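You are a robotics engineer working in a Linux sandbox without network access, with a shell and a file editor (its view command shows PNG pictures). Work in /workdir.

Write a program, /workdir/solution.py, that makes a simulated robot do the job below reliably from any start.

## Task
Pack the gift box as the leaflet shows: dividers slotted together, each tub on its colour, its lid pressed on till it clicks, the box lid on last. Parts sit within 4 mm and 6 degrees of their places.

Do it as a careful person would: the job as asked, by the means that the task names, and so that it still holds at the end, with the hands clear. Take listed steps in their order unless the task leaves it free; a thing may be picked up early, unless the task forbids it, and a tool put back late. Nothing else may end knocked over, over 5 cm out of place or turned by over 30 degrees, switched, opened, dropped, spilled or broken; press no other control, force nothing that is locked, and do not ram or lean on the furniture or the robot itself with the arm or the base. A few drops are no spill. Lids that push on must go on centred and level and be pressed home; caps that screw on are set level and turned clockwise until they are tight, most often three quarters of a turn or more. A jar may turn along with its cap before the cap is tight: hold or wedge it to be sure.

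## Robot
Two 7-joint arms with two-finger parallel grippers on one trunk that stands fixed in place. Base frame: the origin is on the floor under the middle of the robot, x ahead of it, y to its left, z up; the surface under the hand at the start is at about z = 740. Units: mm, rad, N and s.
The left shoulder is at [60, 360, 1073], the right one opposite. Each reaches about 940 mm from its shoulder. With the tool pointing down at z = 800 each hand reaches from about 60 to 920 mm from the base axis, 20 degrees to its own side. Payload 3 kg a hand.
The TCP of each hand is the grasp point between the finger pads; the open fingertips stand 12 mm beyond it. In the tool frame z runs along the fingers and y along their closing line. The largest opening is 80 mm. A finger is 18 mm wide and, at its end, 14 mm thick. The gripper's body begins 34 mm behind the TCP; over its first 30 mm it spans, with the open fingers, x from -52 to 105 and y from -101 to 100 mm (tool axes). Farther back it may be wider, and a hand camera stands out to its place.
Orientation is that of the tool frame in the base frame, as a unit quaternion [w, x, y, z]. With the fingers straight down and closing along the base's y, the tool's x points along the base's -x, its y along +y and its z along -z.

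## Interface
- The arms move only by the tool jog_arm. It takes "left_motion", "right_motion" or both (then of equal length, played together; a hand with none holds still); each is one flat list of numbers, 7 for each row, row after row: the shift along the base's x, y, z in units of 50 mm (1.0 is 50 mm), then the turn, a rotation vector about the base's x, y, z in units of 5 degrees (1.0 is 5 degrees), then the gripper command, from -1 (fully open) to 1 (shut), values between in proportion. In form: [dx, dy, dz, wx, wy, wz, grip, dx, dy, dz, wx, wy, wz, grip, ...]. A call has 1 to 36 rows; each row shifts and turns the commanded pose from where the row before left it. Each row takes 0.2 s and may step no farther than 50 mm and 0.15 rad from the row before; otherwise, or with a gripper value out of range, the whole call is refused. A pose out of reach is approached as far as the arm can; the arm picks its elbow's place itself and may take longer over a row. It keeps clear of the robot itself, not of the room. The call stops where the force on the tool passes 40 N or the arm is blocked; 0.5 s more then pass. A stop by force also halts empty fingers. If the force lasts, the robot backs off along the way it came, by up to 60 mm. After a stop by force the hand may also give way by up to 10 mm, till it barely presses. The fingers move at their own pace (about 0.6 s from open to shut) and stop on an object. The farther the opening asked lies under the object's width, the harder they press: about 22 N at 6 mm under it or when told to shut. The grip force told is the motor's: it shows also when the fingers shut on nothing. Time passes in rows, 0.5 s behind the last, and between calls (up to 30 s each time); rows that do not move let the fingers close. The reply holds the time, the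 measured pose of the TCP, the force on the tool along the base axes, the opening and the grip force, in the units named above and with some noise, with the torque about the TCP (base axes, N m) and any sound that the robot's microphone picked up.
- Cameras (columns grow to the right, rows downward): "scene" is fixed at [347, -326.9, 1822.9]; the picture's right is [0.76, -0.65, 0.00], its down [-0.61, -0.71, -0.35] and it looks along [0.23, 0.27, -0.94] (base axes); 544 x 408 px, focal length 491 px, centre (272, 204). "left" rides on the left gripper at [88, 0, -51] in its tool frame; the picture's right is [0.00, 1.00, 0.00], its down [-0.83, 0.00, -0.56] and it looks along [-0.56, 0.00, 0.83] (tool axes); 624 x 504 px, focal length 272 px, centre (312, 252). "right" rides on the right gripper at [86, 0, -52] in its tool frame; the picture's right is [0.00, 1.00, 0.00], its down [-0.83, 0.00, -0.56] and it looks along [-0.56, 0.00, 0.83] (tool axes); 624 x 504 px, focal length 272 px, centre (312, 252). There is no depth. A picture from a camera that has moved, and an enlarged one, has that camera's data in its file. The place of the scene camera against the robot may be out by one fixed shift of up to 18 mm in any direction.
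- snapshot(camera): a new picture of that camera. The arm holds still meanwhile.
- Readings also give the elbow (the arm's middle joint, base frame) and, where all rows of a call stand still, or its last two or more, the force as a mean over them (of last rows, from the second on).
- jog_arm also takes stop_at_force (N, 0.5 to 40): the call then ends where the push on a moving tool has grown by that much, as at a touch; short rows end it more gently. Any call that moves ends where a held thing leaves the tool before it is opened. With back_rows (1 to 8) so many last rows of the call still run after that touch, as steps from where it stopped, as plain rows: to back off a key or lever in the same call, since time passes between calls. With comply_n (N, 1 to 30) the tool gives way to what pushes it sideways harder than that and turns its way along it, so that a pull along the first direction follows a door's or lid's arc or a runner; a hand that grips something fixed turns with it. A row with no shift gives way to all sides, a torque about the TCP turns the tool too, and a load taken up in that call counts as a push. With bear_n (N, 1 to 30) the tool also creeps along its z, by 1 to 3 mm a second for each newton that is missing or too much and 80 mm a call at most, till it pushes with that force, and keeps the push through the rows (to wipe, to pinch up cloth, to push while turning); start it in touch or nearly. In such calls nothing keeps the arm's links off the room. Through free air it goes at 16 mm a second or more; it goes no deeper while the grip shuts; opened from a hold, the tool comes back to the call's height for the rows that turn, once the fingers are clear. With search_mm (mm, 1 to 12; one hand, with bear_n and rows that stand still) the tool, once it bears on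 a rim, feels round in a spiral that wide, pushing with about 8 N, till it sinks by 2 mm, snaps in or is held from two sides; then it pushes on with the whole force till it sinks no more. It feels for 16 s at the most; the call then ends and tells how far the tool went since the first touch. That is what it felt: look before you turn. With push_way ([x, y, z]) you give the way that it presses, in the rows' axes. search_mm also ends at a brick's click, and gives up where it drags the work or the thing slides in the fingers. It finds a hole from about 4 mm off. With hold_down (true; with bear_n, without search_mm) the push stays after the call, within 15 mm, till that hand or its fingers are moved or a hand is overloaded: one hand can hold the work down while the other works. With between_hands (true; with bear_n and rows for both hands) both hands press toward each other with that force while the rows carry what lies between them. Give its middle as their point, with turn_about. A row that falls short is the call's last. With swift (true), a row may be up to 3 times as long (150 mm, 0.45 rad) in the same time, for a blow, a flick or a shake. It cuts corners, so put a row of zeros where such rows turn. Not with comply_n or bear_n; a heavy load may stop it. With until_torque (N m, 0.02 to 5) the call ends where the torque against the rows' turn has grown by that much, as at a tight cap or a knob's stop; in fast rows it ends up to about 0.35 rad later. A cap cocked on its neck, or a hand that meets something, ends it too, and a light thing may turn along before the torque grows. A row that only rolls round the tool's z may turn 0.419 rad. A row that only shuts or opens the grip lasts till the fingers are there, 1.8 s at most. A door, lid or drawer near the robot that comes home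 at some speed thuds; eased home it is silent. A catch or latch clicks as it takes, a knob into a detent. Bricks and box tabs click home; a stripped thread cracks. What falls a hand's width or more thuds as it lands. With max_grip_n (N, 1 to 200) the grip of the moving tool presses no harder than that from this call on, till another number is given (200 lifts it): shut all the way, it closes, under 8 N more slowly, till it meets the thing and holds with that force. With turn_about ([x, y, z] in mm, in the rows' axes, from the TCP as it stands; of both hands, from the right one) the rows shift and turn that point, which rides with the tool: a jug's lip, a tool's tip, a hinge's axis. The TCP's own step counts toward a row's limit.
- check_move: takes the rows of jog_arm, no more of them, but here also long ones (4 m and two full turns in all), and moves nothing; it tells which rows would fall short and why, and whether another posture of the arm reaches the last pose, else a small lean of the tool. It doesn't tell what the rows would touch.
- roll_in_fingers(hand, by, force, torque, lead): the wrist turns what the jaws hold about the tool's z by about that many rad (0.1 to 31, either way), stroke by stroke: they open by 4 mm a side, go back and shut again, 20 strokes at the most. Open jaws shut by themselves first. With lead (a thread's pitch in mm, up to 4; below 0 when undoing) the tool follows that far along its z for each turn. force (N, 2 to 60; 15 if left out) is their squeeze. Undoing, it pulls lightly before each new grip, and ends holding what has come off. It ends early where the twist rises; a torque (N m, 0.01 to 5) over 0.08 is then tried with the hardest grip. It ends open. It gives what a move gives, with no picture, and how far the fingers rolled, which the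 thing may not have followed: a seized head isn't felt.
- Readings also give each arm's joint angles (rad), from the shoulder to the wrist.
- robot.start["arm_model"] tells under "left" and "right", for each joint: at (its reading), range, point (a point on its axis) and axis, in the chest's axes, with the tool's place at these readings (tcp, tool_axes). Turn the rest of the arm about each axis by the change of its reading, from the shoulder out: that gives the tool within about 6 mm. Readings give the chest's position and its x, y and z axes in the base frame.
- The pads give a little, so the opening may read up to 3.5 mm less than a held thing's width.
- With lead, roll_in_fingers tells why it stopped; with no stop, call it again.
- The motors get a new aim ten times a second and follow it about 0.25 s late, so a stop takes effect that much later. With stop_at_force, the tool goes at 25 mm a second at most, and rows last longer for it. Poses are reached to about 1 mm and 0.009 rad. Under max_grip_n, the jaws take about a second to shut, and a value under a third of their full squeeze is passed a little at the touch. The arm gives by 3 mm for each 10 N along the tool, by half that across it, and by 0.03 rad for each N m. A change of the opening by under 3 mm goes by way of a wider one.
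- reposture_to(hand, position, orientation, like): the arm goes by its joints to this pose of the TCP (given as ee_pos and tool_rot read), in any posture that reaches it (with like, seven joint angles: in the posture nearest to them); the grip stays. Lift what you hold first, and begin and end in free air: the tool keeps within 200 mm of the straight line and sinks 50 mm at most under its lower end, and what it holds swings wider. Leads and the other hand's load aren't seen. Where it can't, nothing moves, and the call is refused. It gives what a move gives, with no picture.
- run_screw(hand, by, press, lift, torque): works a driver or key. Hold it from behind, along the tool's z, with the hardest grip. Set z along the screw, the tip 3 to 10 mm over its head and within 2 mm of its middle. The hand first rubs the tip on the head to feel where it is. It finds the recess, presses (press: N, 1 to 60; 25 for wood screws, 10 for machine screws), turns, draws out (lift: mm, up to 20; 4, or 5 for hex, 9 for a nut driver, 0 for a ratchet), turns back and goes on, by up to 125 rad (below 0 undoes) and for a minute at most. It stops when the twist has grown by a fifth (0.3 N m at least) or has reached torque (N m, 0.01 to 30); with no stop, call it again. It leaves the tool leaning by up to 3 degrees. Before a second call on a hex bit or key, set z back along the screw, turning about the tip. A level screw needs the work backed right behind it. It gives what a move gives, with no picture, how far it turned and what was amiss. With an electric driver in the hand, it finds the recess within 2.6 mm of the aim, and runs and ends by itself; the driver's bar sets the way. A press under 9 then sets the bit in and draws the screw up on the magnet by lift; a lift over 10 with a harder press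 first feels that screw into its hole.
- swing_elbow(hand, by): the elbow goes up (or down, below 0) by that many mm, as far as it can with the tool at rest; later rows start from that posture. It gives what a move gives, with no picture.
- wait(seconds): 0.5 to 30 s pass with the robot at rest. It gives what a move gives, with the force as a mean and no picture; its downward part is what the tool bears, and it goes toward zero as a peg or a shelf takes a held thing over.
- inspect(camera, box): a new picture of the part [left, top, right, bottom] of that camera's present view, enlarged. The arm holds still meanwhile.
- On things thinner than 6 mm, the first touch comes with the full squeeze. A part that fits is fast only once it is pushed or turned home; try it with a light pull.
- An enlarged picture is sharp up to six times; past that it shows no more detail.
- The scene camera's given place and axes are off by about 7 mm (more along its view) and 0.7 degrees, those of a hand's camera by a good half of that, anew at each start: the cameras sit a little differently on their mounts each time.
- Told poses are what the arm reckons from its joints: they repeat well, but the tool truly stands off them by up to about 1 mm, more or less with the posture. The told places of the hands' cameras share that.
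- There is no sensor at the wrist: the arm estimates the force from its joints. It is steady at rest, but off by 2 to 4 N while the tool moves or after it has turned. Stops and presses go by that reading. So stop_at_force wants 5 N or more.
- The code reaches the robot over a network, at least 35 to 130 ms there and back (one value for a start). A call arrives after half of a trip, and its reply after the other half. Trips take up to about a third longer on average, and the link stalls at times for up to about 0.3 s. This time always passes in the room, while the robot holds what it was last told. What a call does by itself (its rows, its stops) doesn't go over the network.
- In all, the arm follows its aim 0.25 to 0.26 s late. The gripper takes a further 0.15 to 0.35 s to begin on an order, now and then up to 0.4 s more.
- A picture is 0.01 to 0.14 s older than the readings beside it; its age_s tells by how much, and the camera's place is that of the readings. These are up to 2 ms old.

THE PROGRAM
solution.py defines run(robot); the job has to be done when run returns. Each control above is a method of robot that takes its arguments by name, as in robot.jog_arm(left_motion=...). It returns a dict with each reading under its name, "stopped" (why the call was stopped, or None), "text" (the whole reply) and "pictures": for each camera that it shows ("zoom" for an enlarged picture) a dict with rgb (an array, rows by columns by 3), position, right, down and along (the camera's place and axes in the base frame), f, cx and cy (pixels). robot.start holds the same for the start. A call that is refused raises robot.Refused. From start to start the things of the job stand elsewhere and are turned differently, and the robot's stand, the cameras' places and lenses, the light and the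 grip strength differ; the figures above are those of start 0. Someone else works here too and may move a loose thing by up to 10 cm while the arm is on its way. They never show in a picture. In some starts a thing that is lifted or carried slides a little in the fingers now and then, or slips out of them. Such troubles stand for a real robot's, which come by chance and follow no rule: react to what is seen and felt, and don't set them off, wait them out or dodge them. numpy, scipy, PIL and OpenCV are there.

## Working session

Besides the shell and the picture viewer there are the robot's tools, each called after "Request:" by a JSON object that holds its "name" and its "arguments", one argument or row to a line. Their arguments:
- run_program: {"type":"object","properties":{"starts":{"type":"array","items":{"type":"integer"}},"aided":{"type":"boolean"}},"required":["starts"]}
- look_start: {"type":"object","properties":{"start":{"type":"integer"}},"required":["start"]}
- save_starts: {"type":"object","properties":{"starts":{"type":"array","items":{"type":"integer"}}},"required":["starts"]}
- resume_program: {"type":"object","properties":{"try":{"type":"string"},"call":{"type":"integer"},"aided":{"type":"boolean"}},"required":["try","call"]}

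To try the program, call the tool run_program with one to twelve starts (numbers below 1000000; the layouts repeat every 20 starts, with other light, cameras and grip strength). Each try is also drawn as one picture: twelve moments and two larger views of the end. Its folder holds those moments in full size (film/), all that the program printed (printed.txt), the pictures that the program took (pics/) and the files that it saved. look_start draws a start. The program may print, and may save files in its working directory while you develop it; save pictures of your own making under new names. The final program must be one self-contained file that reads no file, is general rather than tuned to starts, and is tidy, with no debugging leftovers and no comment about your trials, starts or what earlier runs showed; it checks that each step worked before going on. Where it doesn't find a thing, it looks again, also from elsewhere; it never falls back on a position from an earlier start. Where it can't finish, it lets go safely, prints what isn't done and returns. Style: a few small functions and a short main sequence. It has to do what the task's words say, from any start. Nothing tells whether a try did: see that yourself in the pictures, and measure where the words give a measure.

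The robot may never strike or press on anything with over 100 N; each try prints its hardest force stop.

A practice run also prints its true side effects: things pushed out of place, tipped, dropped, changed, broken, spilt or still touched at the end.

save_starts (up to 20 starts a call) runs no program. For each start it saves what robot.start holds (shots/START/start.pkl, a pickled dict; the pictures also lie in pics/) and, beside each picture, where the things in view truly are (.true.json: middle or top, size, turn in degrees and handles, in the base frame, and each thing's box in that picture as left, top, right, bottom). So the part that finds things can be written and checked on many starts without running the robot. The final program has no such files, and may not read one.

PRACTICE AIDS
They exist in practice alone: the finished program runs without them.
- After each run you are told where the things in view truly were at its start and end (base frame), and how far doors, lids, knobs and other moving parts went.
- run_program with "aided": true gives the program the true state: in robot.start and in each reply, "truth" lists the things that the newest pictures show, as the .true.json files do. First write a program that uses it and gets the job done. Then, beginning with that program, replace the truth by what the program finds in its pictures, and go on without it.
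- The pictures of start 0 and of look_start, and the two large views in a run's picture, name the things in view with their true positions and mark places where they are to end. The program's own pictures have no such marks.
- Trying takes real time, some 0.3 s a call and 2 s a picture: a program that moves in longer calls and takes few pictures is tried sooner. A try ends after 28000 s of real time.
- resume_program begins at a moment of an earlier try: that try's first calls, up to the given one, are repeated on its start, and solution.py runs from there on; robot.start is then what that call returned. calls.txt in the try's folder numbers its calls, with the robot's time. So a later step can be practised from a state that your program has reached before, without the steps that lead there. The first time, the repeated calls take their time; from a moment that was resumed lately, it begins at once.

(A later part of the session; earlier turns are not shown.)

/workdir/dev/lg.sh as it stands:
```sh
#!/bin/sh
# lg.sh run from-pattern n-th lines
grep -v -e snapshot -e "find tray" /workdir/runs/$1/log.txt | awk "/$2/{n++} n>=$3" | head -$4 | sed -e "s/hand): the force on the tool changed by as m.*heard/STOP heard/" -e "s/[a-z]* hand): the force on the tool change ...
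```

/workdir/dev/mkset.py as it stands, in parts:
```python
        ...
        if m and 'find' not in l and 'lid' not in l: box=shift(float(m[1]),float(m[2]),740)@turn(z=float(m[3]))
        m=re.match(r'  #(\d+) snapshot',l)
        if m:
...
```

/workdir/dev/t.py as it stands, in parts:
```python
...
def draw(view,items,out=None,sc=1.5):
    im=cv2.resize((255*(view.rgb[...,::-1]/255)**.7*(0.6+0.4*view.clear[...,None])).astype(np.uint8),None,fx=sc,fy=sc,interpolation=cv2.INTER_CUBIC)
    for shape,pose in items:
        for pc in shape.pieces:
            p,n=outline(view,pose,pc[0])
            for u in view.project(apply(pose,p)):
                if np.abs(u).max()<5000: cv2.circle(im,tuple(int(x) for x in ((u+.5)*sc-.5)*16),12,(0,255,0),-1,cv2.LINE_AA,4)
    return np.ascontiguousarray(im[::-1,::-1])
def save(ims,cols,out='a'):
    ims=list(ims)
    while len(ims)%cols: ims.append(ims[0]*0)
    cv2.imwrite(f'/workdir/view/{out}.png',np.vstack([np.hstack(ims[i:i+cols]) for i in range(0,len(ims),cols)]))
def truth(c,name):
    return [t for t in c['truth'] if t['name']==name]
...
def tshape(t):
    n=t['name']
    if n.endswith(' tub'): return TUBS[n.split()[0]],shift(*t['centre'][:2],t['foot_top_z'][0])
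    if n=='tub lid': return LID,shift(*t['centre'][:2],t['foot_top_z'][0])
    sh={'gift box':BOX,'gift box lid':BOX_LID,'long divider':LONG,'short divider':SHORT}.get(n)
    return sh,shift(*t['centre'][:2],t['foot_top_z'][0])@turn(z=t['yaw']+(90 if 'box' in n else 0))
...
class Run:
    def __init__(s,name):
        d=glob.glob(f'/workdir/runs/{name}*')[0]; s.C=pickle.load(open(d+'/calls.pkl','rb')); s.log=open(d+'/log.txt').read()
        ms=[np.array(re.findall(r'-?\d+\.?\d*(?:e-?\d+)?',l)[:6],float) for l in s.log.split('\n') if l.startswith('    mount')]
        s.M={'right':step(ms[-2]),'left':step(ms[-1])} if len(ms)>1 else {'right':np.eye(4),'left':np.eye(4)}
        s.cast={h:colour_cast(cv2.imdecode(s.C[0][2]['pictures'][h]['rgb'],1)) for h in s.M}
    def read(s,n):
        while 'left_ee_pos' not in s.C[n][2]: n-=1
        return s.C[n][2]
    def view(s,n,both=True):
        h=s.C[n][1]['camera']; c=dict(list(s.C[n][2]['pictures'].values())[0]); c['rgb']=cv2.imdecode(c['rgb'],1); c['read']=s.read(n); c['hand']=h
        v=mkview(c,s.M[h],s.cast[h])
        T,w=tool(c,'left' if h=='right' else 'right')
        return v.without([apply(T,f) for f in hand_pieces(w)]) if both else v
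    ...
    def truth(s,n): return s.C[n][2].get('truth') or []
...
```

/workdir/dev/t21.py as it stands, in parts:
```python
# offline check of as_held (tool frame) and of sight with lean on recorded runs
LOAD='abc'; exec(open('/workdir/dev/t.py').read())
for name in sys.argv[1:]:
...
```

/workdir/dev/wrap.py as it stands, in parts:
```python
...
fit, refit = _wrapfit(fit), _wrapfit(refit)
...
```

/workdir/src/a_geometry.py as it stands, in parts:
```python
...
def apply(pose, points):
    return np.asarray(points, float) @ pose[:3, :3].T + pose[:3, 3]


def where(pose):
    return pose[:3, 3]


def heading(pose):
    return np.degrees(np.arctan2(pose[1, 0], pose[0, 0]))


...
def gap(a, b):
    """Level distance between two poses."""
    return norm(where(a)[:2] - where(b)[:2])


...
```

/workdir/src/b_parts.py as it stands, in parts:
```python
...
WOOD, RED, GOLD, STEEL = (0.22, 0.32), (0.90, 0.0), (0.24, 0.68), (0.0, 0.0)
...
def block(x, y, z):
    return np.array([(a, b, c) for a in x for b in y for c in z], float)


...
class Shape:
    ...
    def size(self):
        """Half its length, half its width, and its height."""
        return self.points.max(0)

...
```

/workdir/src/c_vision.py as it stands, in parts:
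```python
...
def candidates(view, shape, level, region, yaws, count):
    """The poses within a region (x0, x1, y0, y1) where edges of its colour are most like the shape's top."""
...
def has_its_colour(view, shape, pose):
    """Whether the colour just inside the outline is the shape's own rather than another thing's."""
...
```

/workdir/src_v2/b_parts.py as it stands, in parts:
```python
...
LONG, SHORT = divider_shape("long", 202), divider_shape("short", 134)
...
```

Request:
{"name": "run_program", "arguments": {
  "starts": [10,12,16,18,20,21,22,23,24,25,26,27],
  "aided": true
}}

```text
start 10: the program ran to its end; ended at 612 s after 345 calls; force stops 0; side effects: none; picture: runs/017_start10/film.png
truly, at the start (base frame, mm): gift box middle [619.0, -21.0, 755.0], turned -89.0 degrees; long divider middle [767.0, 250.0, 761.0], turned -90.0 degrees; short divider middle [733.0, 250.0, 761.0], turned -90.0 degrees; short divider middle [699.0, 250.0, 761.0], turned -90.0 degrees; cashew tub middle [497.0, 254.0, 765.0], turned -106.0 degrees; almond tub middle [493.0, 416.0, 761.0], turned 10.0 degrees; pistachio tub middle [585.0, 320.0, 765.0], turned -49.0 degrees; raisin tub middle [507.0, 168.0, 765.0], turned -29.0 degrees; date tub middle [481.0, 31.0, 761.0], turned -166.0 degrees; walnut tub middle [676.0, 483.0, 761.0], turned -94.0 degrees; gift box lid middle [786.0, -340.0, 767.0], turned -90.0 degrees; tub lid middle [603.0, -214.0, 750.0], turned 90.0 degrees; tub lid middle [603.0, -290.0, 750.0], turned 90.0 degrees; tub lid middle [603.0, -366.0, 750.0], turned 90.0 degrees; tub lid middle [523.0, -214.0, 750.0], turned 90.0 degrees; tub lid middle [523.0, -290.0, 750.0], turned 90.0 degrees
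truly, at the end (base frame, mm): gift box middle [620.0, -21.0, 755.0], turned -89.0 degrees; gift box lid middle [619.0, -20.0, 783.0], turned -89.0 degrees; lid tray middle [563.0, -290.0, 746.0], turned -90.0 degrees; tub tray middle [546.0, 244.0, 746.0], turned -89.0 degrees; card holder middle [733.0, 250.0, 748.0], turned -90.0 degrees
Setback: the left hand was stopped: stopped in row 4 (left hand): the held thing left the tool; the commanded pose is now the measured one
The gift box is packed.

start 12: the program ran to its end; ended at 628 s after 342 calls; force stops 0; side effects: none; picture: runs/017_start12/film.png
truly, at the start (base frame, mm): gift box middle [528.0, -20.0, 755.0], turned -90.0 degrees; long divider middle [659.0, 286.0, 761.0], turned -91.0 degrees; short divider middle [625.0, 287.0, 761.0], turned -91.0 degrees; short divider middle [591.0, 287.0, 761.0], turned -91.0 degrees; cashew tub middle [399.0, 233.0, 765.0], turned -87.0 degrees; almond tub middle [388.0, 54.0, 761.0], turned -63.0 degrees; pistachio tub middle [486.0, 319.0, 765.0], turned 67.0 degrees; raisin tub middle [385.0, -41.0, 761.0], turned -162.0 degrees; date tub middle [479.0, 238.0, 765.0], turned -7.0 degrees; walnut tub middle [530.0, 487.0, 761.0], turned 140.0 degrees; gift box lid middle [685.0, -305.0, 767.0], turned -78.0 degrees; tub lid middle [512.0, -210.0, 750.0], turned 90.0 degrees; tub lid middle [512.0, -286.0, 750.0], turned 90.0 degrees; tub lid middle [509.0, -379.0, 750.0], turned 77.0 degrees; tub lid middle [432.0, -210.0, 750.0], turned 90.0 degrees; tub lid middle [432.0, -286.0, 750.0], turned 90.0 degrees
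truly, at the end (base frame, mm): gift box middle [528.0, -20.0, 755.0], turned -90.0 degrees; gift box lid middle [529.0, -18.0, 783.0], turned -90.0 degrees; card holder middle [626.0, 287.0, 748.0], turned -92.0 degrees; lid tray middle [472.0, -286.0, 746.0], turned -90.0 degrees; tub tray middle [439.0, 236.0, 746.0], turned -87.0 degrees; gift box leaflet middle [799.0, 60.0, 873.0], turned -90.0 degrees
The gift box is packed.

start 16: the program ran to its end; ended at 661 s after 354 calls; force stops 0; side effects: none; picture: runs/017_start16/film.png
truly, at the start (base frame, mm): gift box middle [511.0, -88.0, 755.0], turned -85.0 degrees; long divider middle [657.0, 207.0, 761.0], turned -86.0 degrees; short divider middle [623.0, 205.0, 761.0], turned -86.0 degrees; short divider middle [589.0, 203.0, 761.0], turned -86.0 degrees; cashew tub middle [370.0, -42.0, 761.0], turned -141.0 degrees; almond tub middle [488.0, 363.0, 761.0], turned -84.0 degrees; pistachio tub middle [493.0, 265.0, 765.0], turned -51.0 degrees; raisin tub middle [392.0, 122.0, 765.0], turned 175.0 degrees; date tub middle [483.0, 117.0, 765.0], turned -44.0 degrees; walnut tub middle [413.0, 267.0, 765.0], turned 9.0 degrees; gift box lid middle [658.0, -340.0, 767.0], turned -90.0 degrees; tub lid middle [503.0, -264.0, 750.0], turned 90.0 degrees; tub lid middle [503.0, -340.0, 750.0], turned 90.0 degrees; tub lid middle [503.0, -416.0, 750.0], turned 90.0 degrees; tub lid middle [423.0, -264.0, 750.0], turned 90.0 degrees; tub lid middle [423.0, -340.0, 750.0], turned 90.0 degrees
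truly, at the end (base frame, mm): gift box middle [507.0, -92.0, 755.0], turned -84.0 degrees; gift box lid middle [507.0, -90.0, 783.0], turned -84.0 degrees; card holder middle [622.0, 205.0, 748.0], turned -87.0 degrees; tub tray middle [451.0, 190.0, 746.0], turned -92.0 degrees; lid tray middle [463.0, -340.0, 746.0], turned -90.0 degrees; gift box leaflet middle [883.0, -166.0, 873.0], turned -82.0 degrees
Setback: the short divider is not seen in the hand
The gift box is packed.

start 18: the program ran to its end; ended at 762 s after 432 calls; force stops 0; side effects: none; picture: runs/017_start18/film.png
truly, at the start (base frame, mm): gift box middle [628.0, -70.0, 755.0], turned -90.0 degrees; long divider middle [768.0, 207.0, 761.0], turned -85.0 degrees; short divider middle [734.0, 204.0, 761.0], turned -85.0 degrees; short divider middle [700.0, 201.0, 761.0], turned -85.0 degrees; cashew tub middle [495.0, 220.0, 765.0], turned 128.0 degrees; almond tub middle [489.0, -25.0, 761.0], turned -127.0 degrees; pistachio tub middle [598.0, 201.0, 765.0], turned -44.0 degrees; raisin tub middle [514.0, 110.0, 765.0], turned -27.0 degrees; date tub middle [587.0, 361.0, 761.0], turned -59.0 degrees; walnut tub middle [499.0, 358.0, 761.0], turned -162.0 degrees; gift box lid middle [763.0, -385.0, 767.0], turned -84.0 degrees; tub lid middle [603.0, -264.0, 750.0], turned 90.0 degrees; tub lid middle [603.0, -340.0, 750.0], turned 90.0 degrees; tub lid middle [603.0, -416.0, 750.0], turned 90.0 degrees; tub lid middle [523.0, -264.0, 750.0], turned 90.0 degrees; tub lid middle [530.0, -351.0, 750.0], turned -74.0 degrees
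truly, at the end (base frame, mm): gift box middle [629.0, -69.0, 755.0], turned -90.0 degrees; gift box lid middle [630.0, -67.0, 783.0], turned -90.0 degrees; lid tray middle [563.0, -340.0, 746.0], turned -90.0 degrees; tub tray middle [549.0, 188.0, 746.0], turned -87.0 degrees; card holder middle [734.0, 204.0, 748.0], turned -85.0 degrees
Setback: the left hand was stopped: stopped in row 4 (left hand): the held thing left the tool; the commanded pose is now the measured one
Setback: the tub lid does not stay in its place
Setback: the box lid is not where it was
The gift box is packed.

start 20: the program ran to its end; ended at 672 s after 366 calls; force stops 0; side effects: none; picture: runs/017_start20/film.png
truly, at the start (base frame, mm): gift box middle [578.0, -20.0, 755.0], turned -90.0 degrees; long divider middle [714.0, 265.0, 761.0], turned -84.0 degrees; short divider middle [680.0, 262.0, 761.0], turned -84.0 degrees; short divider middle [646.0, 259.0, 761.0], turned -84.0 degrees; cashew tub middle [466.0, 260.0, 765.0], turned -85.0 degrees; almond tub middle [437.0, -82.0, 761.0], turned 24.0 degrees; pistachio tub middle [539.0, 343.0, 765.0], turned -45.0 degrees; raisin tub middle [541.0, 172.0, 765.0], turned -76.0 degrees; date tub middle [454.0, 338.0, 765.0], turned -99.0 degrees; walnut tub middle [433.0, 25.0, 761.0], turned 58.0 degrees; gift box lid middle [728.0, -320.0, 767.0], turned -100.0 degrees; tub lid middle [553.0, -203.0, 750.0], turned 68.0 degrees; tub lid middle [557.0, -289.0, 750.0], turned 95.0 degrees; tub lid middle [563.0, -365.0, 750.0], turned 95.0 degrees; tub lid middle [456.0, -209.0, 750.0], turned -99.0 degrees; tub lid middle [477.0, -295.0, 750.0], turned 95.0 degrees
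truly, at the end (base frame, mm): gift box middle [578.0, -21.0, 755.0], turned -90.0 degrees; gift box lid middle [577.0, -19.0, 783.0], turned -90.0 degrees; card holder middle [679.0, 262.0, 748.0], turned -84.0 degrees; tub tray middle [505.0, 263.0, 746.0], turned -85.0 degrees; lid tray middle [518.0, -292.0, 746.0], turned -85.0 degrees; gift box leaflet middle [889.0, 61.0, 873.0], turned -88.0 degrees
The gift box is packed.

start 21: the program ran to its end; ended at 619 s after 348 calls; force stops 0; side effects: none; picture: runs/017_start21/film.png
truly, at the start (base frame, mm): gift box middle [557.0, -15.0, 755.0], turned -84.0 degrees; long divider middle [713.0, 261.0, 761.0], turned -89.0 degrees; short divider middle [679.0, 261.0, 761.0], turned -89.0 degrees; short divider middle [645.0, 261.0, 761.0], turned -89.0 degrees; cashew tub middle [473.0, 250.0, 765.0], turned -90.0 degrees; almond tub middle [422.0, 5.0, 761.0], turned -49.0 degrees; pistachio tub middle [553.0, 326.0, 765.0], turned -50.0 degrees; raisin tub middle [500.0, 165.0, 765.0], turned 176.0 degrees; date tub middle [553.0, 250.0, 765.0], turned -10.0 degrees; walnut tub middle [451.0, 401.0, 761.0], turned -73.0 degrees; gift box lid middle [705.0, -320.0, 767.0], turned -90.0 degrees; tub lid middle [552.0, -214.0, 750.0], turned 90.0 degrees; tub lid middle [552.0, -290.0, 750.0], turned 90.0 degrees; tub lid middle [552.0, -366.0, 750.0], turned 90.0 degrees; tub lid middle [472.0, -214.0, 750.0], turned 90.0 degrees; tub lid middle [472.0, -290.0, 750.0], turned 90.0 degrees
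truly, at the end (base frame, mm): gift box middle [557.0, -19.0, 755.0], turned -83.0 degrees; gift box lid middle [557.0, -17.0, 783.0], turned -84.0 degrees; card holder middle [679.0, 261.0, 748.0], turned -89.0 degrees; tub tray middle [513.0, 250.0, 746.0], turned -90.0 degrees; lid tray middle [512.0, -290.0, 746.0], turned -90.0 degrees
Setback: the fingers missed the long divider
The gift box is packed.

start 22: the program ran to its end; ended at 593 s after 330 calls; force stops 1, the hardest at 40 N; side effects: none; picture: runs/017_start22/film.png
truly, at the start (base frame, mm): gift box middle [618.0, -12.0, 755.0], turned -91.0 degrees; long divider middle [767.0, 250.0, 761.0], turned -90.0 degrees; short divider middle [733.0, 250.0, 761.0], turned -90.0 degrees; short divider middle [699.0, 250.0, 761.0], turned -90.0 degrees; cashew tub middle [491.0, -42.0, 761.0], turned 114.0 degrees; almond tub middle [538.0, 457.0, 761.0], turned 131.0 degrees; pistachio tub middle [544.0, 158.0, 765.0], turned 11.0 degrees; raisin tub middle [509.0, 239.0, 765.0], turned -163.0 degrees; date tub middle [500.0, 82.0, 761.0], turned -86.0 degrees; walnut tub middle [561.0, 334.0, 765.0], turned -24.0 degrees; gift box lid middle [772.0, -325.0, 767.0], turned -101.0 degrees; tub lid middle [599.0, -214.0, 750.0], turned 91.0 degrees; tub lid middle [600.0, -290.0, 750.0], turned 91.0 degrees; tub lid middle [601.0, -366.0, 750.0], turned 91.0 degrees; tub lid middle [519.0, -216.0, 750.0], turned 91.0 degrees; tub lid middle [520.0, -292.0, 750.0], turned 91.0 degrees
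truly, at the end (base frame, mm): gift box middle [612.0, 22.0, 755.0], turned -93.0 degrees; long divider middle [769.0, 248.0, 761.0], turned -93.0 degrees; short divider middle [736.0, 260.0, 761.0], turned -93.0 degrees; short divider middle [613.0, 47.0, 757.0], turned -92.0 degrees; cashew tub middle [491.0, -42.0, 761.0], turned 114.0 degrees; pistachio tub middle [544.0, 162.0, 765.0], turned 11.0 degrees; raisin tub middle [509.0, 243.0, 765.0], turned -164.0 degrees; date tub middle [500.0, 82.0, 761.0], turned -86.0 degrees; gift box lid middle [772.0, -325.0, 767.0], turned -101.0 degrees; tub lid middle [599.0, -214.0, 750.0], turned 91.0 degrees; tub lid middle [600.0, -290.0, 750.0], turned 91.0 degrees; tub lid middle [601.0, -366.0, 750.0], turned 91.0 degrees; tub lid middle [519.0, -216.0, 750.0], turned 91.0 degrees; tub lid middle [520.0, -292.0, 750.0], turned 91.0 degrees; tub lid middle [521.0, -368.0, 750.0], turned 91.0 degrees; lid tray middle [560.0, -291.0, 746.0], turned -89.0 degrees
Setback: the short divider does not go into its place
Setback: the short divider does not go into its place
Setback: the short divider does not go into its place
Setback: the short divider does not go into its place
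Setback: the short divider does not go into its place
Setback: the left hand was stopped: stopped in row 4 (left hand): the force on the tool passed its limit at 40 N (the readings are from after the stop); the commanded pose is now the measured one
Not done: short divider, short divider, tub, tub, tub, tub, tub, tub, lid on the pistachio tub, lid on the walnut tub, lid on the almond tub, lid on the date tub, lid on the cashew tub, lid on the raisin tub, box lid

start 23: the program ran to its end; ended at 728 s after 427 calls; force stops 0; side effects: none; picture: runs/017_start23/film.png
truly, at the start (base frame, mm): gift box middle [655.0, -80.0, 755.0], turned -83.0 degrees; long divider middle [817.0, 200.0, 761.0], turned -90.0 degrees; short divider middle [783.0, 200.0, 761.0], turned -90.0 degrees; short divider middle [749.0, 200.0, 761.0], turned -90.0 degrees; cashew tub middle [570.0, 242.0, 765.0], turned 20.0 degrees; almond tub middle [682.0, 176.0, 765.0], turned -161.0 degrees; pistachio tub middle [677.0, 264.0, 765.0], turned -72.0 degrees; raisin tub middle [590.0, 102.0, 765.0], turned -29.0 degrees; date tub middle [523.0, -35.0, 761.0], turned 103.0 degrees; walnut tub middle [647.0, 364.0, 761.0], turned 153.0 degrees; gift box lid middle [834.0, -367.0, 767.0], turned -97.0 degrees; tub lid middle [653.0, -264.0, 750.0], turned 90.0 degrees; tub lid middle [653.0, -340.0, 750.0], turned 90.0 degrees; tub lid middle [653.0, -416.0, 750.0], turned 90.0 degrees; tub lid middle [573.0, -264.0, 750.0], turned 90.0 degrees; tub lid middle [573.0, -340.0, 750.0], turned 90.0 degrees
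truly, at the end (base frame, mm): gift box middle [660.0, -80.0, 755.0], turned -82.0 degrees; long divider middle [820.0, 179.0, 761.0], turned -89.0 degrees; short divider middle [665.0, -114.0, 757.0], turned 8.0 degrees; short divider middle [657.0, -47.0, 757.0], turned -80.0 degrees; cashew tub middle [570.0, 242.0, 765.0], turned 20.0 degrees; almond tub middle [682.0, 176.0, 765.0], turned -161.0 degrees; raisin tub middle [590.0, 102.0, 765.0], turned -29.0 degrees; date tub middle [523.0, -35.0, 761.0], turned 103.0 degrees; walnut tub middle [647.0, 364.0, 761.0], turned 153.0 degrees; gift box lid middle [834.0, -367.0, 767.0], turned -97.0 degrees; tub lid middle [653.0, -264.0, 750.0], turned 90.0 degrees; tub lid middle [653.0, -340.0, 750.0], turned 90.0 degrees; tub lid middle [653.0, -416.0, 750.0], turned 90.0 degrees; tub lid middle [573.0, -264.0, 750.0], turned 90.0 degrees; tub lid middle [573.0, -340.0, 750.0], turned 90.0 degrees; tub lid middle [600.0, -490.0, 746.0], turned -173.0 degrees
Setback: the short divider does not go into its place
Setback: the short divider does not go into its place
Setback: the short divider does not go into its place
Setback: the short divider does not go into its place
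Setback: the short divider does not go into its place
Setback: the short divider does not go into its place
Not done: short divider, tub, tub, tub, tub, tub, tub, lid on the pistachio tub, lid on the walnut tub, lid on the almond tub, lid on the date tub, lid on the cashew tub, lid on the raisin tub, box lid

start 24: the program ran to its end; ended at 604 s after 342 calls; force stops 0; side effects: none; picture: runs/017_start24/film.png
truly, at the start (base frame, mm): gift box middle [528.0, -70.0, 755.0], turned -90.0 degrees; long divider middle [659.0, 207.0, 761.0], turned -86.0 degrees; short divider middle [625.0, 205.0, 761.0], turned -86.0 degrees; short divider middle [591.0, 203.0, 761.0], turned -86.0 degrees; cashew tub middle [398.0, -107.0, 761.0], turned -153.0 degrees; almond tub middle [336.0, -9.0, 761.0], turned -35.0 degrees; pistachio tub middle [466.0, 363.0, 761.0], turned 27.0 degrees; raisin tub middle [495.0, 223.0, 765.0], turned -5.0 degrees; date tub middle [509.0, 120.0, 765.0], turned 141.0 degrees; walnut tub middle [424.0, 107.0, 765.0], turned -125.0 degrees; gift box lid middle [650.0, -346.0, 767.0], turned -86.0 degrees; tub lid middle [503.0, -264.0, 750.0], turned 90.0 degrees; tub lid middle [503.0, -340.0, 750.0], turned 90.0 degrees; tub lid middle [493.0, -415.0, 750.0], turned 12.0 degrees; tub lid middle [423.0, -264.0, 750.0], turned 90.0 degrees; tub lid middle [423.0, -340.0, 750.0], turned 90.0 degrees
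truly, at the end (base frame, mm): gift box middle [529.0, -70.0, 755.0], turned -90.0 degrees; gift box lid middle [530.0, -69.0, 783.0], turned -90.0 degrees; card holder middle [625.0, 205.0, 748.0], turned -87.0 degrees; lid tray middle [463.0, -340.0, 746.0], turned -90.0 degrees; tub tray middle [463.0, 200.0, 746.0], turned -90.0 degrees
Setback: the tub lid is not where it was
The gift box is packed.

start 25: the program ran to its end; ended at 577 s after 331 calls; force stops 0; side effects: none; picture: runs/017_start25/film.png
truly, at the start (base frame, mm): gift box middle [628.0, -20.0, 755.0], turned -90.0 degrees; long divider middle [759.0, 267.0, 761.0], turned -86.0 degrees; short divider middle [725.0, 265.0, 761.0], turned -86.0 degrees; short divider middle [691.0, 262.0, 761.0], turned -86.0 degrees; cashew tub middle [523.0, 250.0, 765.0], turned -90.0 degrees; almond tub middle [507.0, 330.0, 765.0], turned 137.0 degrees; pistachio tub middle [610.0, 402.0, 761.0], turned 165.0 degrees; raisin tub middle [490.0, 72.0, 761.0], turned 104.0 degrees; date tub middle [603.0, 250.0, 765.0], turned -10.0 degrees; walnut tub middle [493.0, 417.0, 761.0], turned -168.0 degrees; gift box lid middle [750.0, -303.0, 767.0], turned -89.0 degrees; tub lid middle [603.0, -214.0, 750.0], turned 90.0 degrees; tub lid middle [603.0, -290.0, 750.0], turned 90.0 degrees; tub lid middle [603.0, -366.0, 750.0], turned 90.0 degrees; tub lid middle [523.0, -214.0, 750.0], turned 90.0 degrees; tub lid middle [523.0, -290.0, 750.0], turned 90.0 degrees
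truly, at the end (base frame, mm): gift box middle [629.0, -20.0, 755.0], turned -90.0 degrees; gift box lid middle [630.0, -19.0, 783.0], turned -90.0 degrees; tub tray middle [563.0, 250.0, 746.0], turned -90.0 degrees; lid tray middle [563.0, -290.0, 746.0], turned -90.0 degrees; card holder middle [725.0, 265.0, 748.0], turned -86.0 degrees
The gift box is packed.

start 26: the program ran to its end; ended at 590 s after 330 calls; force stops 0; side effects: none; picture: runs/017_start26/film.png
truly, at the start (base frame, mm): gift box middle [610.0, -107.0, 755.0], turned -91.0 degrees; long divider middle [758.0, 184.0, 761.0], turned -86.0 degrees; short divider middle [724.0, 181.0, 761.0], turned -86.0 degrees; short divider middle [690.0, 178.0, 761.0], turned -86.0 degrees; cashew tub middle [525.0, 318.0, 761.0], turned 134.0 degrees; almond tub middle [479.0, -17.0, 761.0], turned 113.0 degrees; pistachio tub middle [603.0, 226.0, 765.0], turned -50.0 degrees; raisin tub middle [444.0, -139.0, 761.0], turned -56.0 degrees; date tub middle [603.0, 150.0, 765.0], turned -10.0 degrees; walnut tub middle [506.0, 79.0, 765.0], turned 6.0 degrees; gift box lid middle [759.0, -420.0, 767.0], turned -87.0 degrees; tub lid middle [603.0, -314.0, 750.0], turned 90.0 degrees; tub lid middle [603.0, -390.0, 750.0], turned 90.0 degrees; tub lid middle [603.0, -466.0, 750.0], turned 90.0 degrees; tub lid middle [523.0, -314.0, 750.0], turned 90.0 degrees; tub lid middle [523.0, -390.0, 750.0], turned 90.0 degrees
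truly, at the end (base frame, mm): gift box middle [610.0, -108.0, 755.0], turned -91.0 degrees; gift box lid middle [610.0, -107.0, 783.0], turned -91.0 degrees; lid tray middle [563.0, -390.0, 746.0], turned -90.0 degrees; tub tray middle [563.0, 150.0, 746.0], turned -90.0 degrees; card holder middle [723.0, 181.0, 748.0], turned -86.0 degrees
The gift box is packed.

start 27: the program ran to its end; ended at 644 s after 375 calls; force stops 0; side effects: none; picture: runs/017_start27/film.png
truly, at the start (base frame, mm): gift box middle [671.0, -32.0, 755.0], turned -90.0 degrees; long divider middle [821.0, 275.0, 761.0], turned -89.0 degrees; short divider middle [787.0, 275.0, 761.0], turned -89.0 degrees; short divider middle [753.0, 275.0, 761.0], turned -89.0 degrees; cashew tub middle [570.0, 302.0, 765.0], turned 79.0 degrees; almond tub middle [551.0, 64.0, 761.0], turned 8.0 degrees; pistachio tub middle [653.0, 326.0, 765.0], turned -50.0 degrees; raisin tub middle [573.0, 174.0, 765.0], turned -30.0 degrees; date tub middle [664.0, 185.0, 765.0], turned -147.0 degrees; walnut tub middle [664.0, 418.0, 761.0], turned -119.0 degrees; gift box lid middle [836.0, -343.0, 767.0], turned -102.0 degrees; tub lid middle [653.0, -214.0, 750.0], turned 90.0 degrees; tub lid middle [653.0, -290.0, 750.0], turned 90.0 degrees; tub lid middle [653.0, -366.0, 750.0], turned 90.0 degrees; tub lid middle [573.0, -214.0, 750.0], turned 90.0 degrees; tub lid middle [573.0, -290.0, 750.0], turned 90.0 degrees
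truly, at the end (base frame, mm): gift box middle [671.0, -33.0, 755.0], turned -90.0 degrees; gift box lid middle [671.0, -32.0, 783.0], turned -89.0 degrees; tub tray middle [613.0, 250.0, 746.0], turned -90.0 degrees; lid tray middle [613.0, -290.0, 746.0], turned -90.0 degrees; card holder middle [787.0, 275.0, 748.0], turned -89.0 degrees
Setback: the left hand was stopped: stopped in row 4 (left hand): the held thing left the tool; the commanded pose is now the measured one
Setback: the left hand was stopped: stopped in row 4 (left hand): the held thing left the tool; the commanded pose is now the measured one
The gift box is packed.
```

```bash
cd /workdir; for s in 22 23 21; do echo "== $s"; sh dev/lg.sh 017_start$s "== pack_divider long" 1 17 | cut -c1-150; done
```

```text
== 22
== pack_divider long divider call 20
 find long divider [699. 216. -91.]
 fit sight long divider m=0.60 at [698.3 214.9 748. ] h=-90.7 tilt=1.5 moved [ 0.9 -0.4 0. ] err [-68.3 -35.1 0. ] dyaw -0.7 ttilt 0 0.4s
 pick long divider [698.7 214.9 748. ] yaw -91 lean 0.0
 settle x2 [ 0.48 0.19 -0.29 -0.08 0.24 -0.08] goal [699.6 285.9 793. ]
 #27 t=55.7 left [700.2, 285.6, 771.0] F [1.1, 0.5, -0.9] w 19.9 f8} 
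 fit as_held long divider m=0.53 at [597.9 -6.7 842.1] h=-91.8 tilt=0.8 moved [-5. 0.3 0. ] err [-169.1 -256.5 94.1] dyaw -1.8 ttilt 0 1.9s
 fit fitted box m=0.64 at [617.1 -13.2 739.9] h=-1.4 tilt=0.0 moved [ 0.2 -0.4 -0.1] err [-0.9 -1.2 -0.1] dyaw -0.4 ttilt 0 0.0s
 settle x1 [ 0.27 0.79 0.57 -0.43 -0.07 -0.05] goal [618.2 52.7 799.4]
 #35 t=71.7 left [618.4, 53.5, 766.9] F [0.6, 0.5, 5.4] w 1.9 f7} 
== confirm call 38
 fit fitted box m=0.71 at [617. -12.8 739.6] h=-1.6 tilt=0.0 moved [-0.2 0.4 -0.3] err [-1. -0.8 -0.4] dyaw -0.6 ttilt 0 0.0s
 fit confirm long divider m=0.42 at [616.6 -12.7 744.9] h=-91.7 tilt=0.9 moved [-0. -0.4 1.3] err [-150.5 -262.9 -3.1] dyaw -1.7 ttilt 0 0.2s
== pack_divider short divider call 42
 find short divider [734. 249. -91.] [765. 215. -90.] [765. 282. -91.]
 fit sight short divider m=0.91 at [733.1 249.2 748.5] h=-90.9 tilt=1.3 moved [ 0. -0.9 0. ] err [ 0.4 -0.8 0.5] dyaw -0.9 ttilt 0 0.0s
 pick short divider [733.4 249.2 748.5] yaw -91 lean 0.0
== 23
== pack_divider long divider call 20
 find long divider [750. 167. -90.] [817. 201. -90.]
 fit sight long divider m=0.55 at [749.7 167. 748.1] h=-90.1 tilt=0.7 moved [ 0.1 -0.7 0. ] err [-67.2 -33. 0.1] dyaw -0.1 ttilt 0 0.4s
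 pick long divider [749.8 167. 748.1] yaw -90 lean 0.0
 settle x1 [ 0.27 0.12 -0.38 -0. 0. -0.1 ] goal [750. 238. 793.1]
 #26 t=53.2 left [749.9, 237.4, 770.9] F [0.8, -0.2, -0.1] w 20.0 f8} 
 fit as_held long divider m=0.55 at [635.7 -80.9 838.3] h=-83.3 tilt=2.5 moved [-1.6 0.3 -3.3] err [-181.3 -281.5 90.3] dyaw 6.7 ttilt 0 2.3s
 fit fitted box m=0.72 at [656.2 -79.6 739.8] h=7.2 tilt=0.0 moved [ 0.6 0.2 -0.2] err [ 1.2 0.4 -0.2] dyaw 0.2 ttilt 0 0.0s
 settle x1 [-0.42 -0.13 0.19 0.31 0.11 -0.12] goal [647.1 -9.8 799.5]
 #34 t=69.5 left [647.1, -10.1, 767.8] F [0.7, -1.2, -0.3] w 2.2 f7} STOP
== confirm call 37
 fit fitted box m=0.68 at [655.9 -79.6 739.7] h=7.1 tilt=0.0 moved [-0.3 -0. -0.1] err [ 0.9 0.4 -0.3] dyaw 0.1 ttilt 0 0.0s
 fit confirm long divider m=0.46 at [656.4 -79.7 743.8] h=-82.5 tilt=0.1 moved [0.1 0.5 0.1] err [-160.6 -279.7 -4.2] dyaw 7.5 ttilt 0 0.2s
== pack_divider short divider call 41
 find short divider [784. 202. -90.] [817. 167. -88.] [817. 236. -91.]
 fit sight short divider m=0.81 at [783.8 201.7 748.3] h=-90.0 tilt=0.7 moved [-0.1 -0.6 0. ] err [0.9 1.7 0.3] dyaw -0.0 ttilt 0 0.0s
 pick short divider [783.9 201.7 748.3] yaw -90 lean 0.0
== 21
== pack_divider long divider call 20
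 find long divider [646. 294. -90.] [712. 260. -89.] [646. 226. -90.]
 fit sight long divider m=0.59 at [644.7 293.6 748. ] h=-89.6 tilt=0.8 moved [ 0.1 -1.1 0. ] err [-68.1 32.6 0. ] dyaw -0.6 ttilt 0 0.4s
 pick long divider [644.9 293.6 748. ] yaw -90 lean 0.0
 settle x1 [-0.03 -0.11 -0.55 -0. 0.16 -0.09] goal [644.4 364.6 793. ]
 #26 t=55.2 left [644.8, 364.8, 770.9] F [-0.6, -0.9, -0.4] w 20.4 f8} 
 #32 t=68.3 left [446.9, 152.8, 1060.5] F [-2.7, -1.1, -2.6] w 80.0 reposture_to 
 fit fitted box m=0.72 at [557.3 -16.3 739.8] h=5.9 tilt=0.0 moved [ 0.5 0.1 -0.2] err [ 0.3 -1.3 -0.2] dyaw -0.1 ttilt 0 0.0s
 find long divider [713. 261. -90.]
 fit sight long divider m=0.91 at [712.8 260.8 748.2] h=-89.6 tilt=0.8 moved [-0.3 -0.6 0. ] err [ 0. -0.2 0.2] dyaw -0.6 ttilt 0 0.0s
 pick long divider [713. 260.8 748.2] yaw -90 lean 0.0
 settle x1 [ 0.42 -0.19 0.39 0.08 0.08 0.23] goal [712.5 331.8 793.2]
 #39 t=80.6 left [712.8, 331.8, 770.9] F [-1.2, 0.4, 0.5] w 20.6 f8} 
 fit as_held long divider m=0.67 at [536.9 -17.4 838.9] h=-84.3 tilt=0.6 moved [-0.8 0.5 -2.1] err [ 0.1 0.5 -2.1] dyaw -0.3 ttilt 1 0.0s
 fit fitted box m=0.77 at [556.7 -16.4 739.8] h=5.8 tilt=0.0 moved [-0.5 -0.1 -0.1] err [-0.3 -1.4 -0.2] dyaw -0.2 ttilt 0 0.0s
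 settle x1 [-0.3 0.05 -0.2 0.19 0.35 0.15] goal [549.4 53.4 800.6]
 #47 t=95.5 left [549.8, 53.6, 767.3] F [0.6, -1.8, 1.2] w 1.8 f7} STOP
```

```bash
cd /workdir; cat > dev/t22.py <<'E'
LOAD='abc'; exec(open('/workdir/dev/t.py').read())
ims=[]
for name in ('017_start21','017_start22','017_start23','017_start25'):
    R=Run(name); i=R.log.index('== pack_divider long'); n=int(re.search(r'#(\d+) snapshot',R.log[i:])[1])
    v=R.view(n); T=[tshape(t) for t in R.truth(n) if 'divider' in t['name']]
    box=[t for t in R.truth(0) if t['name']=='gift box'][0]; x,y,_=box['centre']
    for sh in (LONG,SHORT):
        for p in candidates(v,sh,748,(x,x+300,y+150,y+450),np.arange(-30,31,3)-90,8):
            q,m=fit([v],sh,p,[8,8,1,0,0,4])
            if m>.35: print(name,sh.name,where(q),round(heading(q)),round(m,2),has_its_colour(v,sh,q))
    print([ (s.name,where(p),round(fit([v],s,p,[3,3,1,0,0,2],4)[1],2)) for s,p in T])
    ims.append(draw(v,[],sc=2.4)[100:700,300:1200])
save(ims,2)
E
python dev/t22.py
```

```text
017_start21 long divider [711.8  260.52 747.41] -89 0.49 True
017_start21 long divider [646.39 226.14 748.04] -90 0.49 True
017_start21 short divider [679.99 260.42 748.25] -90 0.74 True
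017_start21 short divider [645.88 259.91 748.37] -90 0.75 True
017_start21 short divider [646.16 246.45 748.11] -90 0.5 True
017_start21 short divider [680.12 273.59 748.11] -90 0.51 True
017_start21 short divider [680.17 246.4  748.13] -90 0.53 True
017_start21 short divider [645.99 276.84 748.06] -90 0.49 True
017_start21 short divider [712.29 226.03 747.85] -88 0.48 True
017_start21 short divider [646.29 232.38 748.09] -90 0.48 True
[('long divider', array([713., 261., 748.]), 0.63), ('short divider', array([679., 261., 748.]), 0.76), ('short divider', array([645., 261., 748.]), 0.79)]
017_start22 long divider [764.25 248.64 747.44] -90 0.5 True
017_start22 long divider [698.77 215.82 748.  ] -91 0.5 True
017_start22 short divider [698.81 249.15 748.52] -91 0.8 True
017_start22 short divider [732.9  249.01 748.49] -91 0.67 True
017_start22 short divider [699.02 237.09 748.03] -91 0.5 True
017_start22 short divider [699.35 260.99 748.02] -91 0.54 True
017_start22 short divider [733.43 262.72 748.07] -90 0.49 True
017_start22 short divider [767.34 283.66 748.07] -91 0.49 True
017_start22 short divider [766.53 213.72 747.91] -91 0.48 True
017_start22 short divider [766.94 258.89 748.13] -91 0.4 True
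[('long divider', array([767., 250., 748.]), 0.52), ('short divider', array([733., 250., 748.]), 0.69), ('short divider', array([699., 250., 748.]), 0.74)]
017_start23 long divider [816.62 201.56 747.35] -90 0.57 True
017_start23 long divider [815.93 187.83 747.95] -90 0.35 True
017_start23 short divider [784.51 201.27 748.29] -90 0.8 True
017_start23 short divider [750.3 201.2 748.1] -90 0.85 True
017_start23 short divider [784.61 218.2  748.14] -90 0.55 True
017_start23 short divider [815.89 168.01 747.92] -90 0.47 True
017_start23 short divider [784.66 186.76 748.18] -90 0.55 True
017_start23 short divider [815.83 190.53 747.96] -90 0.37 True
017_start23 short divider [815.75 205.71 748.  ] -90 0.37 True
[('long divider', array([817., 200., 748.]), 0.53), ('short divider', array([783., 200., 748.]), 0.78), ('short divider', array([749., 200., 748.]), 0.88)]
017_start25 long divider [757.28 266.82 747.48] -86 0.57 True
017_start25 long divider [755.73 282.95 747.97] -86 0.38 True
017_start25 long divider [757.83 252.11 747.93] -86 0.37 True
017_start25 long divider [760.7  227.24 747.94] -88 0.37 True
017_start25 short divider [725.68 264.32 748.19] -86 0.82 True
017_start25 short divider [691.3  262.04 748.34] -86 0.87 True
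017_start25 short divider [754.86 294.7  747.95] -86 0.41 True
017_start25 short divider [756.44 270.54 747.99] -86 0.38 True
017_start25 short divider [759.31 253.48 747.94] -88 0.43 True
017_start25 short divider [754.82 300.38 747.72] -86 0.48 True
017_start25 short divider [759.42 232.91 747.75] -86 0.45 True
017_start25 short divider [692.18 251.3  748.15] -86 0.6 True
[('long divider', array([759., 267., 748.]), 0.51), ('short divider', array([725., 265., 748.]), 0.82), ('short divider', array([691., 262., 748.]), 0.87)]
```

View /workdir/view/a.png

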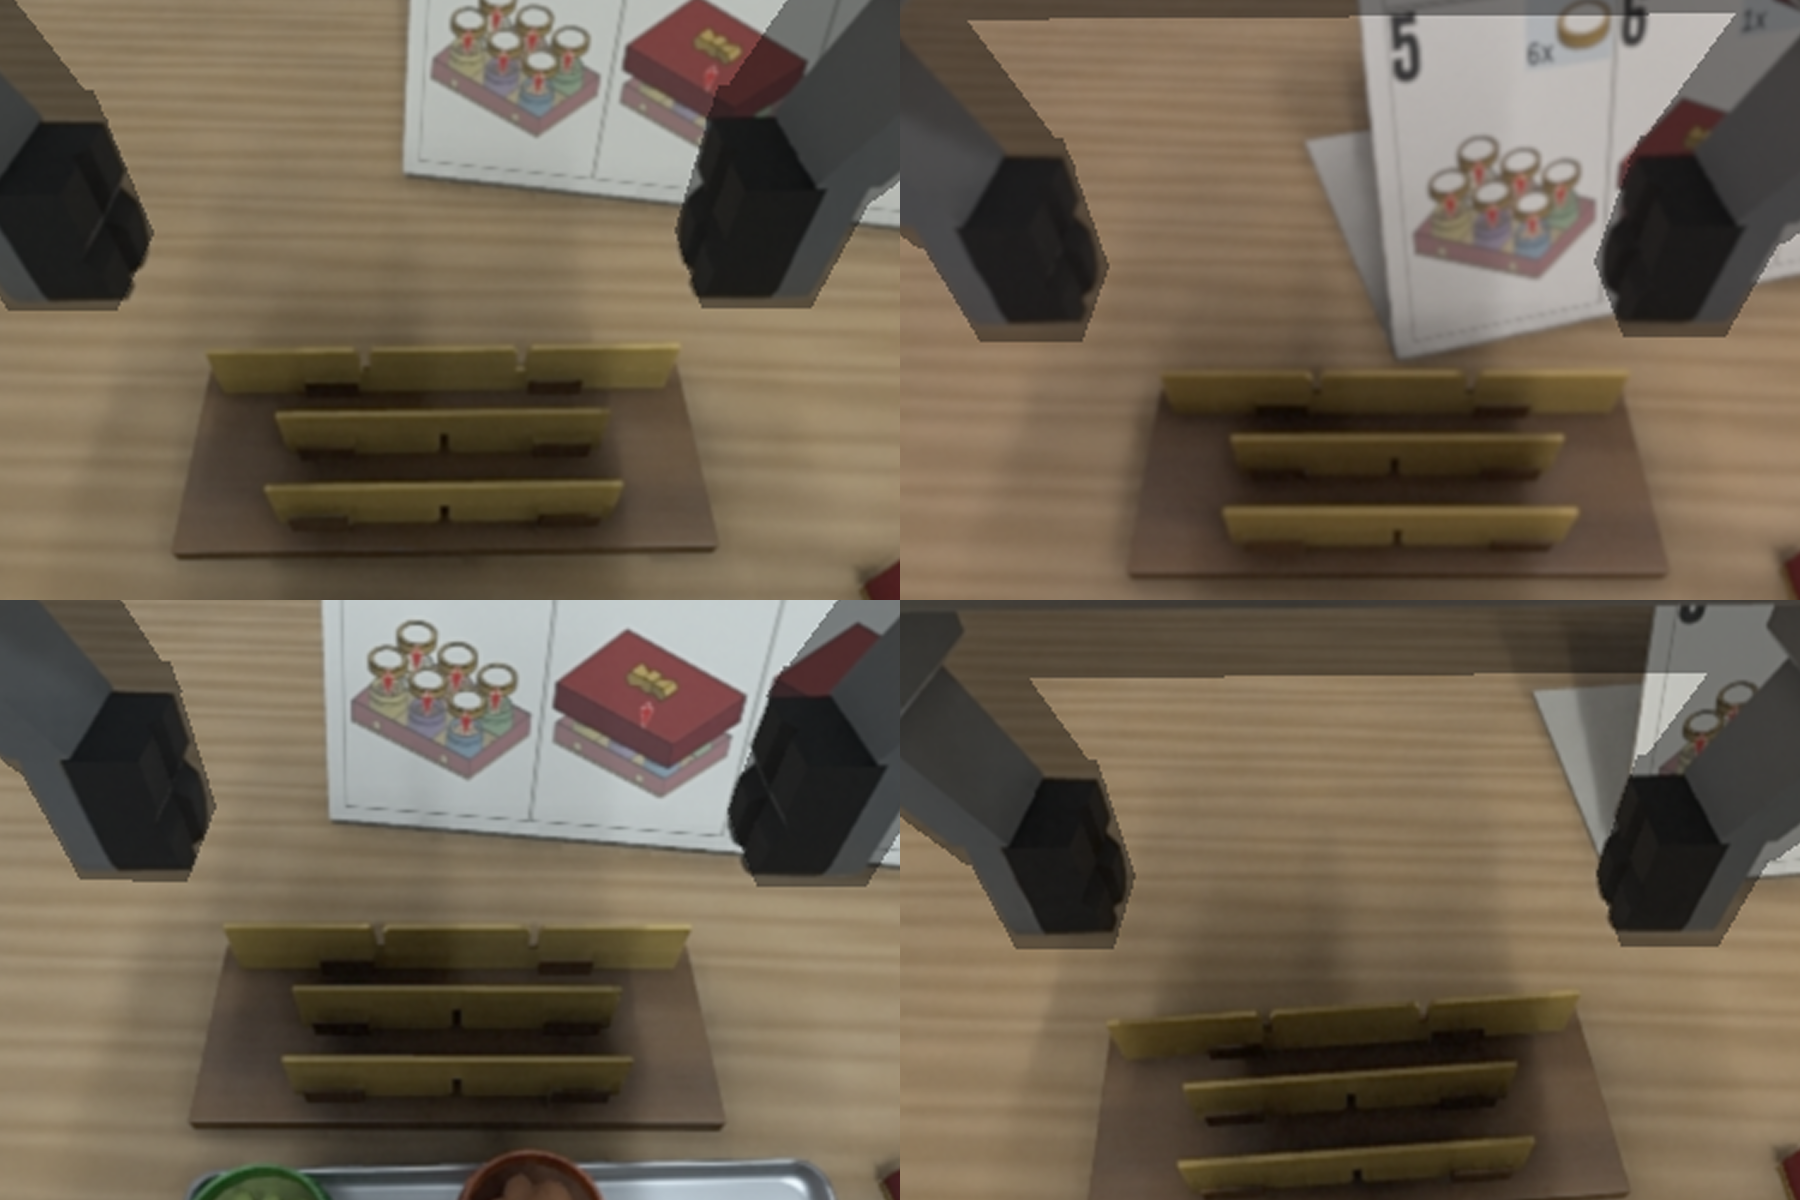

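```bash
cd /workdir; cat > dev/t23.py <<'E'
LOAD='abc'; exec(open('/workdir/dev/t.py').read())
def run_of_gold(view, shape, pose):
    along = np.linspace(-120, 120, 121)
    colours, seen = view.colours(apply(pose, block(along, (0,), (17,)))[None])
    gold = norm(colours - GOLD, axis=2) < norm(colours - WOOD, axis=2)
    return np.mean((gold == (np.abs(along) < shape.size[0]))[seen])
good=[];bad=[]
for d in sorted(glob.glob('/workdir/runs/01[347]_*')):
    name=d.split('/')[-1]+'/'; R=Run(name[:-1]) if not glob.glob(d+'?') else None
    if R is None:
        R=Run.__new__(Run); import types
        g=glob.glob; glob.glob=lambda p:[d]; R.__init__(name); glob.glob=g
    for m in list(re.finditer(r'== pack_divider (\w+).*?#(\d+) snapshot',R.log,re.S)):
        n=int(m[2]); sh=LONG if m[1]=='long' else SHORT
        v=R.view(n); T=[tshape(t)[1] for t in R.truth(n) if t['name']==sh.name and t['centre'][1]>150]
        if not T: continue
        x,y,_=[t for t in R.truth(0) if t['name']=='gift box'][0]['centre']; G=[];B=[]
        for p in candidates(v,sh,748,(x,x+300,y+150,y+450),np.arange(-30,31,3)-90,12):
            q,mm=fit([v],sh,p,[8,8,1,0,0,4])
            if mm>.25: (G if min(gap(q,t) for t in T)<6 else B).append((round(mm,2),round(run_of_gold(v,sh,q),2),round(min(gap(q,t) for t in T))))
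        g=max(G,default=(0,0,0)); b=max(B,key=lambda r:r[1],default=(0,0,0))
        good.append((sh is LONG,*g)); bad.append((sh is LONG,*b))
        if g[0]<.45 or g[1]<.9: print(name,n,sh.name,g,b)
good=np.array(good);bad=np.array(bad)
for L in (1,0):
    g=good[good[:,0]==L]; b=bad[bad[:,0]==L]
    print('long' if L else 'short',len(g),'m',np.percentile(g[:,1],[0,10,50]),'gold',np.percentile(g[:,2],[0,10,50]),'bad',b[np.argsort(-b[:,2])[:6],1:].tolist())
E
time python dev/t23.py
```

```text
013_start8/ 20 long divider (0.4, np.float64(0.99), 3) (0.34, np.float64(0.9), 12)
017_start16/ 22 long divider (0.43, np.float64(1.0), 2) (0.33, np.float64(0.9), 12)
long 30 m [0.4  0.47 0.53] gold [0.98 0.98 1.  ] bad [[0.39, 0.96, 6.0], [0.34, 0.95, 7.0], [0.41, 0.95, 8.0], [0.4, 0.94, 8.0], [0.37, 0.94, 7.0], [0.44, 0.93, 6.0]]
short 56 m [0.54 0.72 0.82] gold [0.98 0.98 1.  ] bad [[0.64, 0.94, 7.0], [0.65, 0.93, 8.0], [0.57, 0.93, 10.0], [0.55, 0.93, 10.0], [0.61, 0.93, 9.0], [0.51, 0.93, 8.0]]
real	0m33.742s
user	0m32.616s
sys	0m1.132s
```

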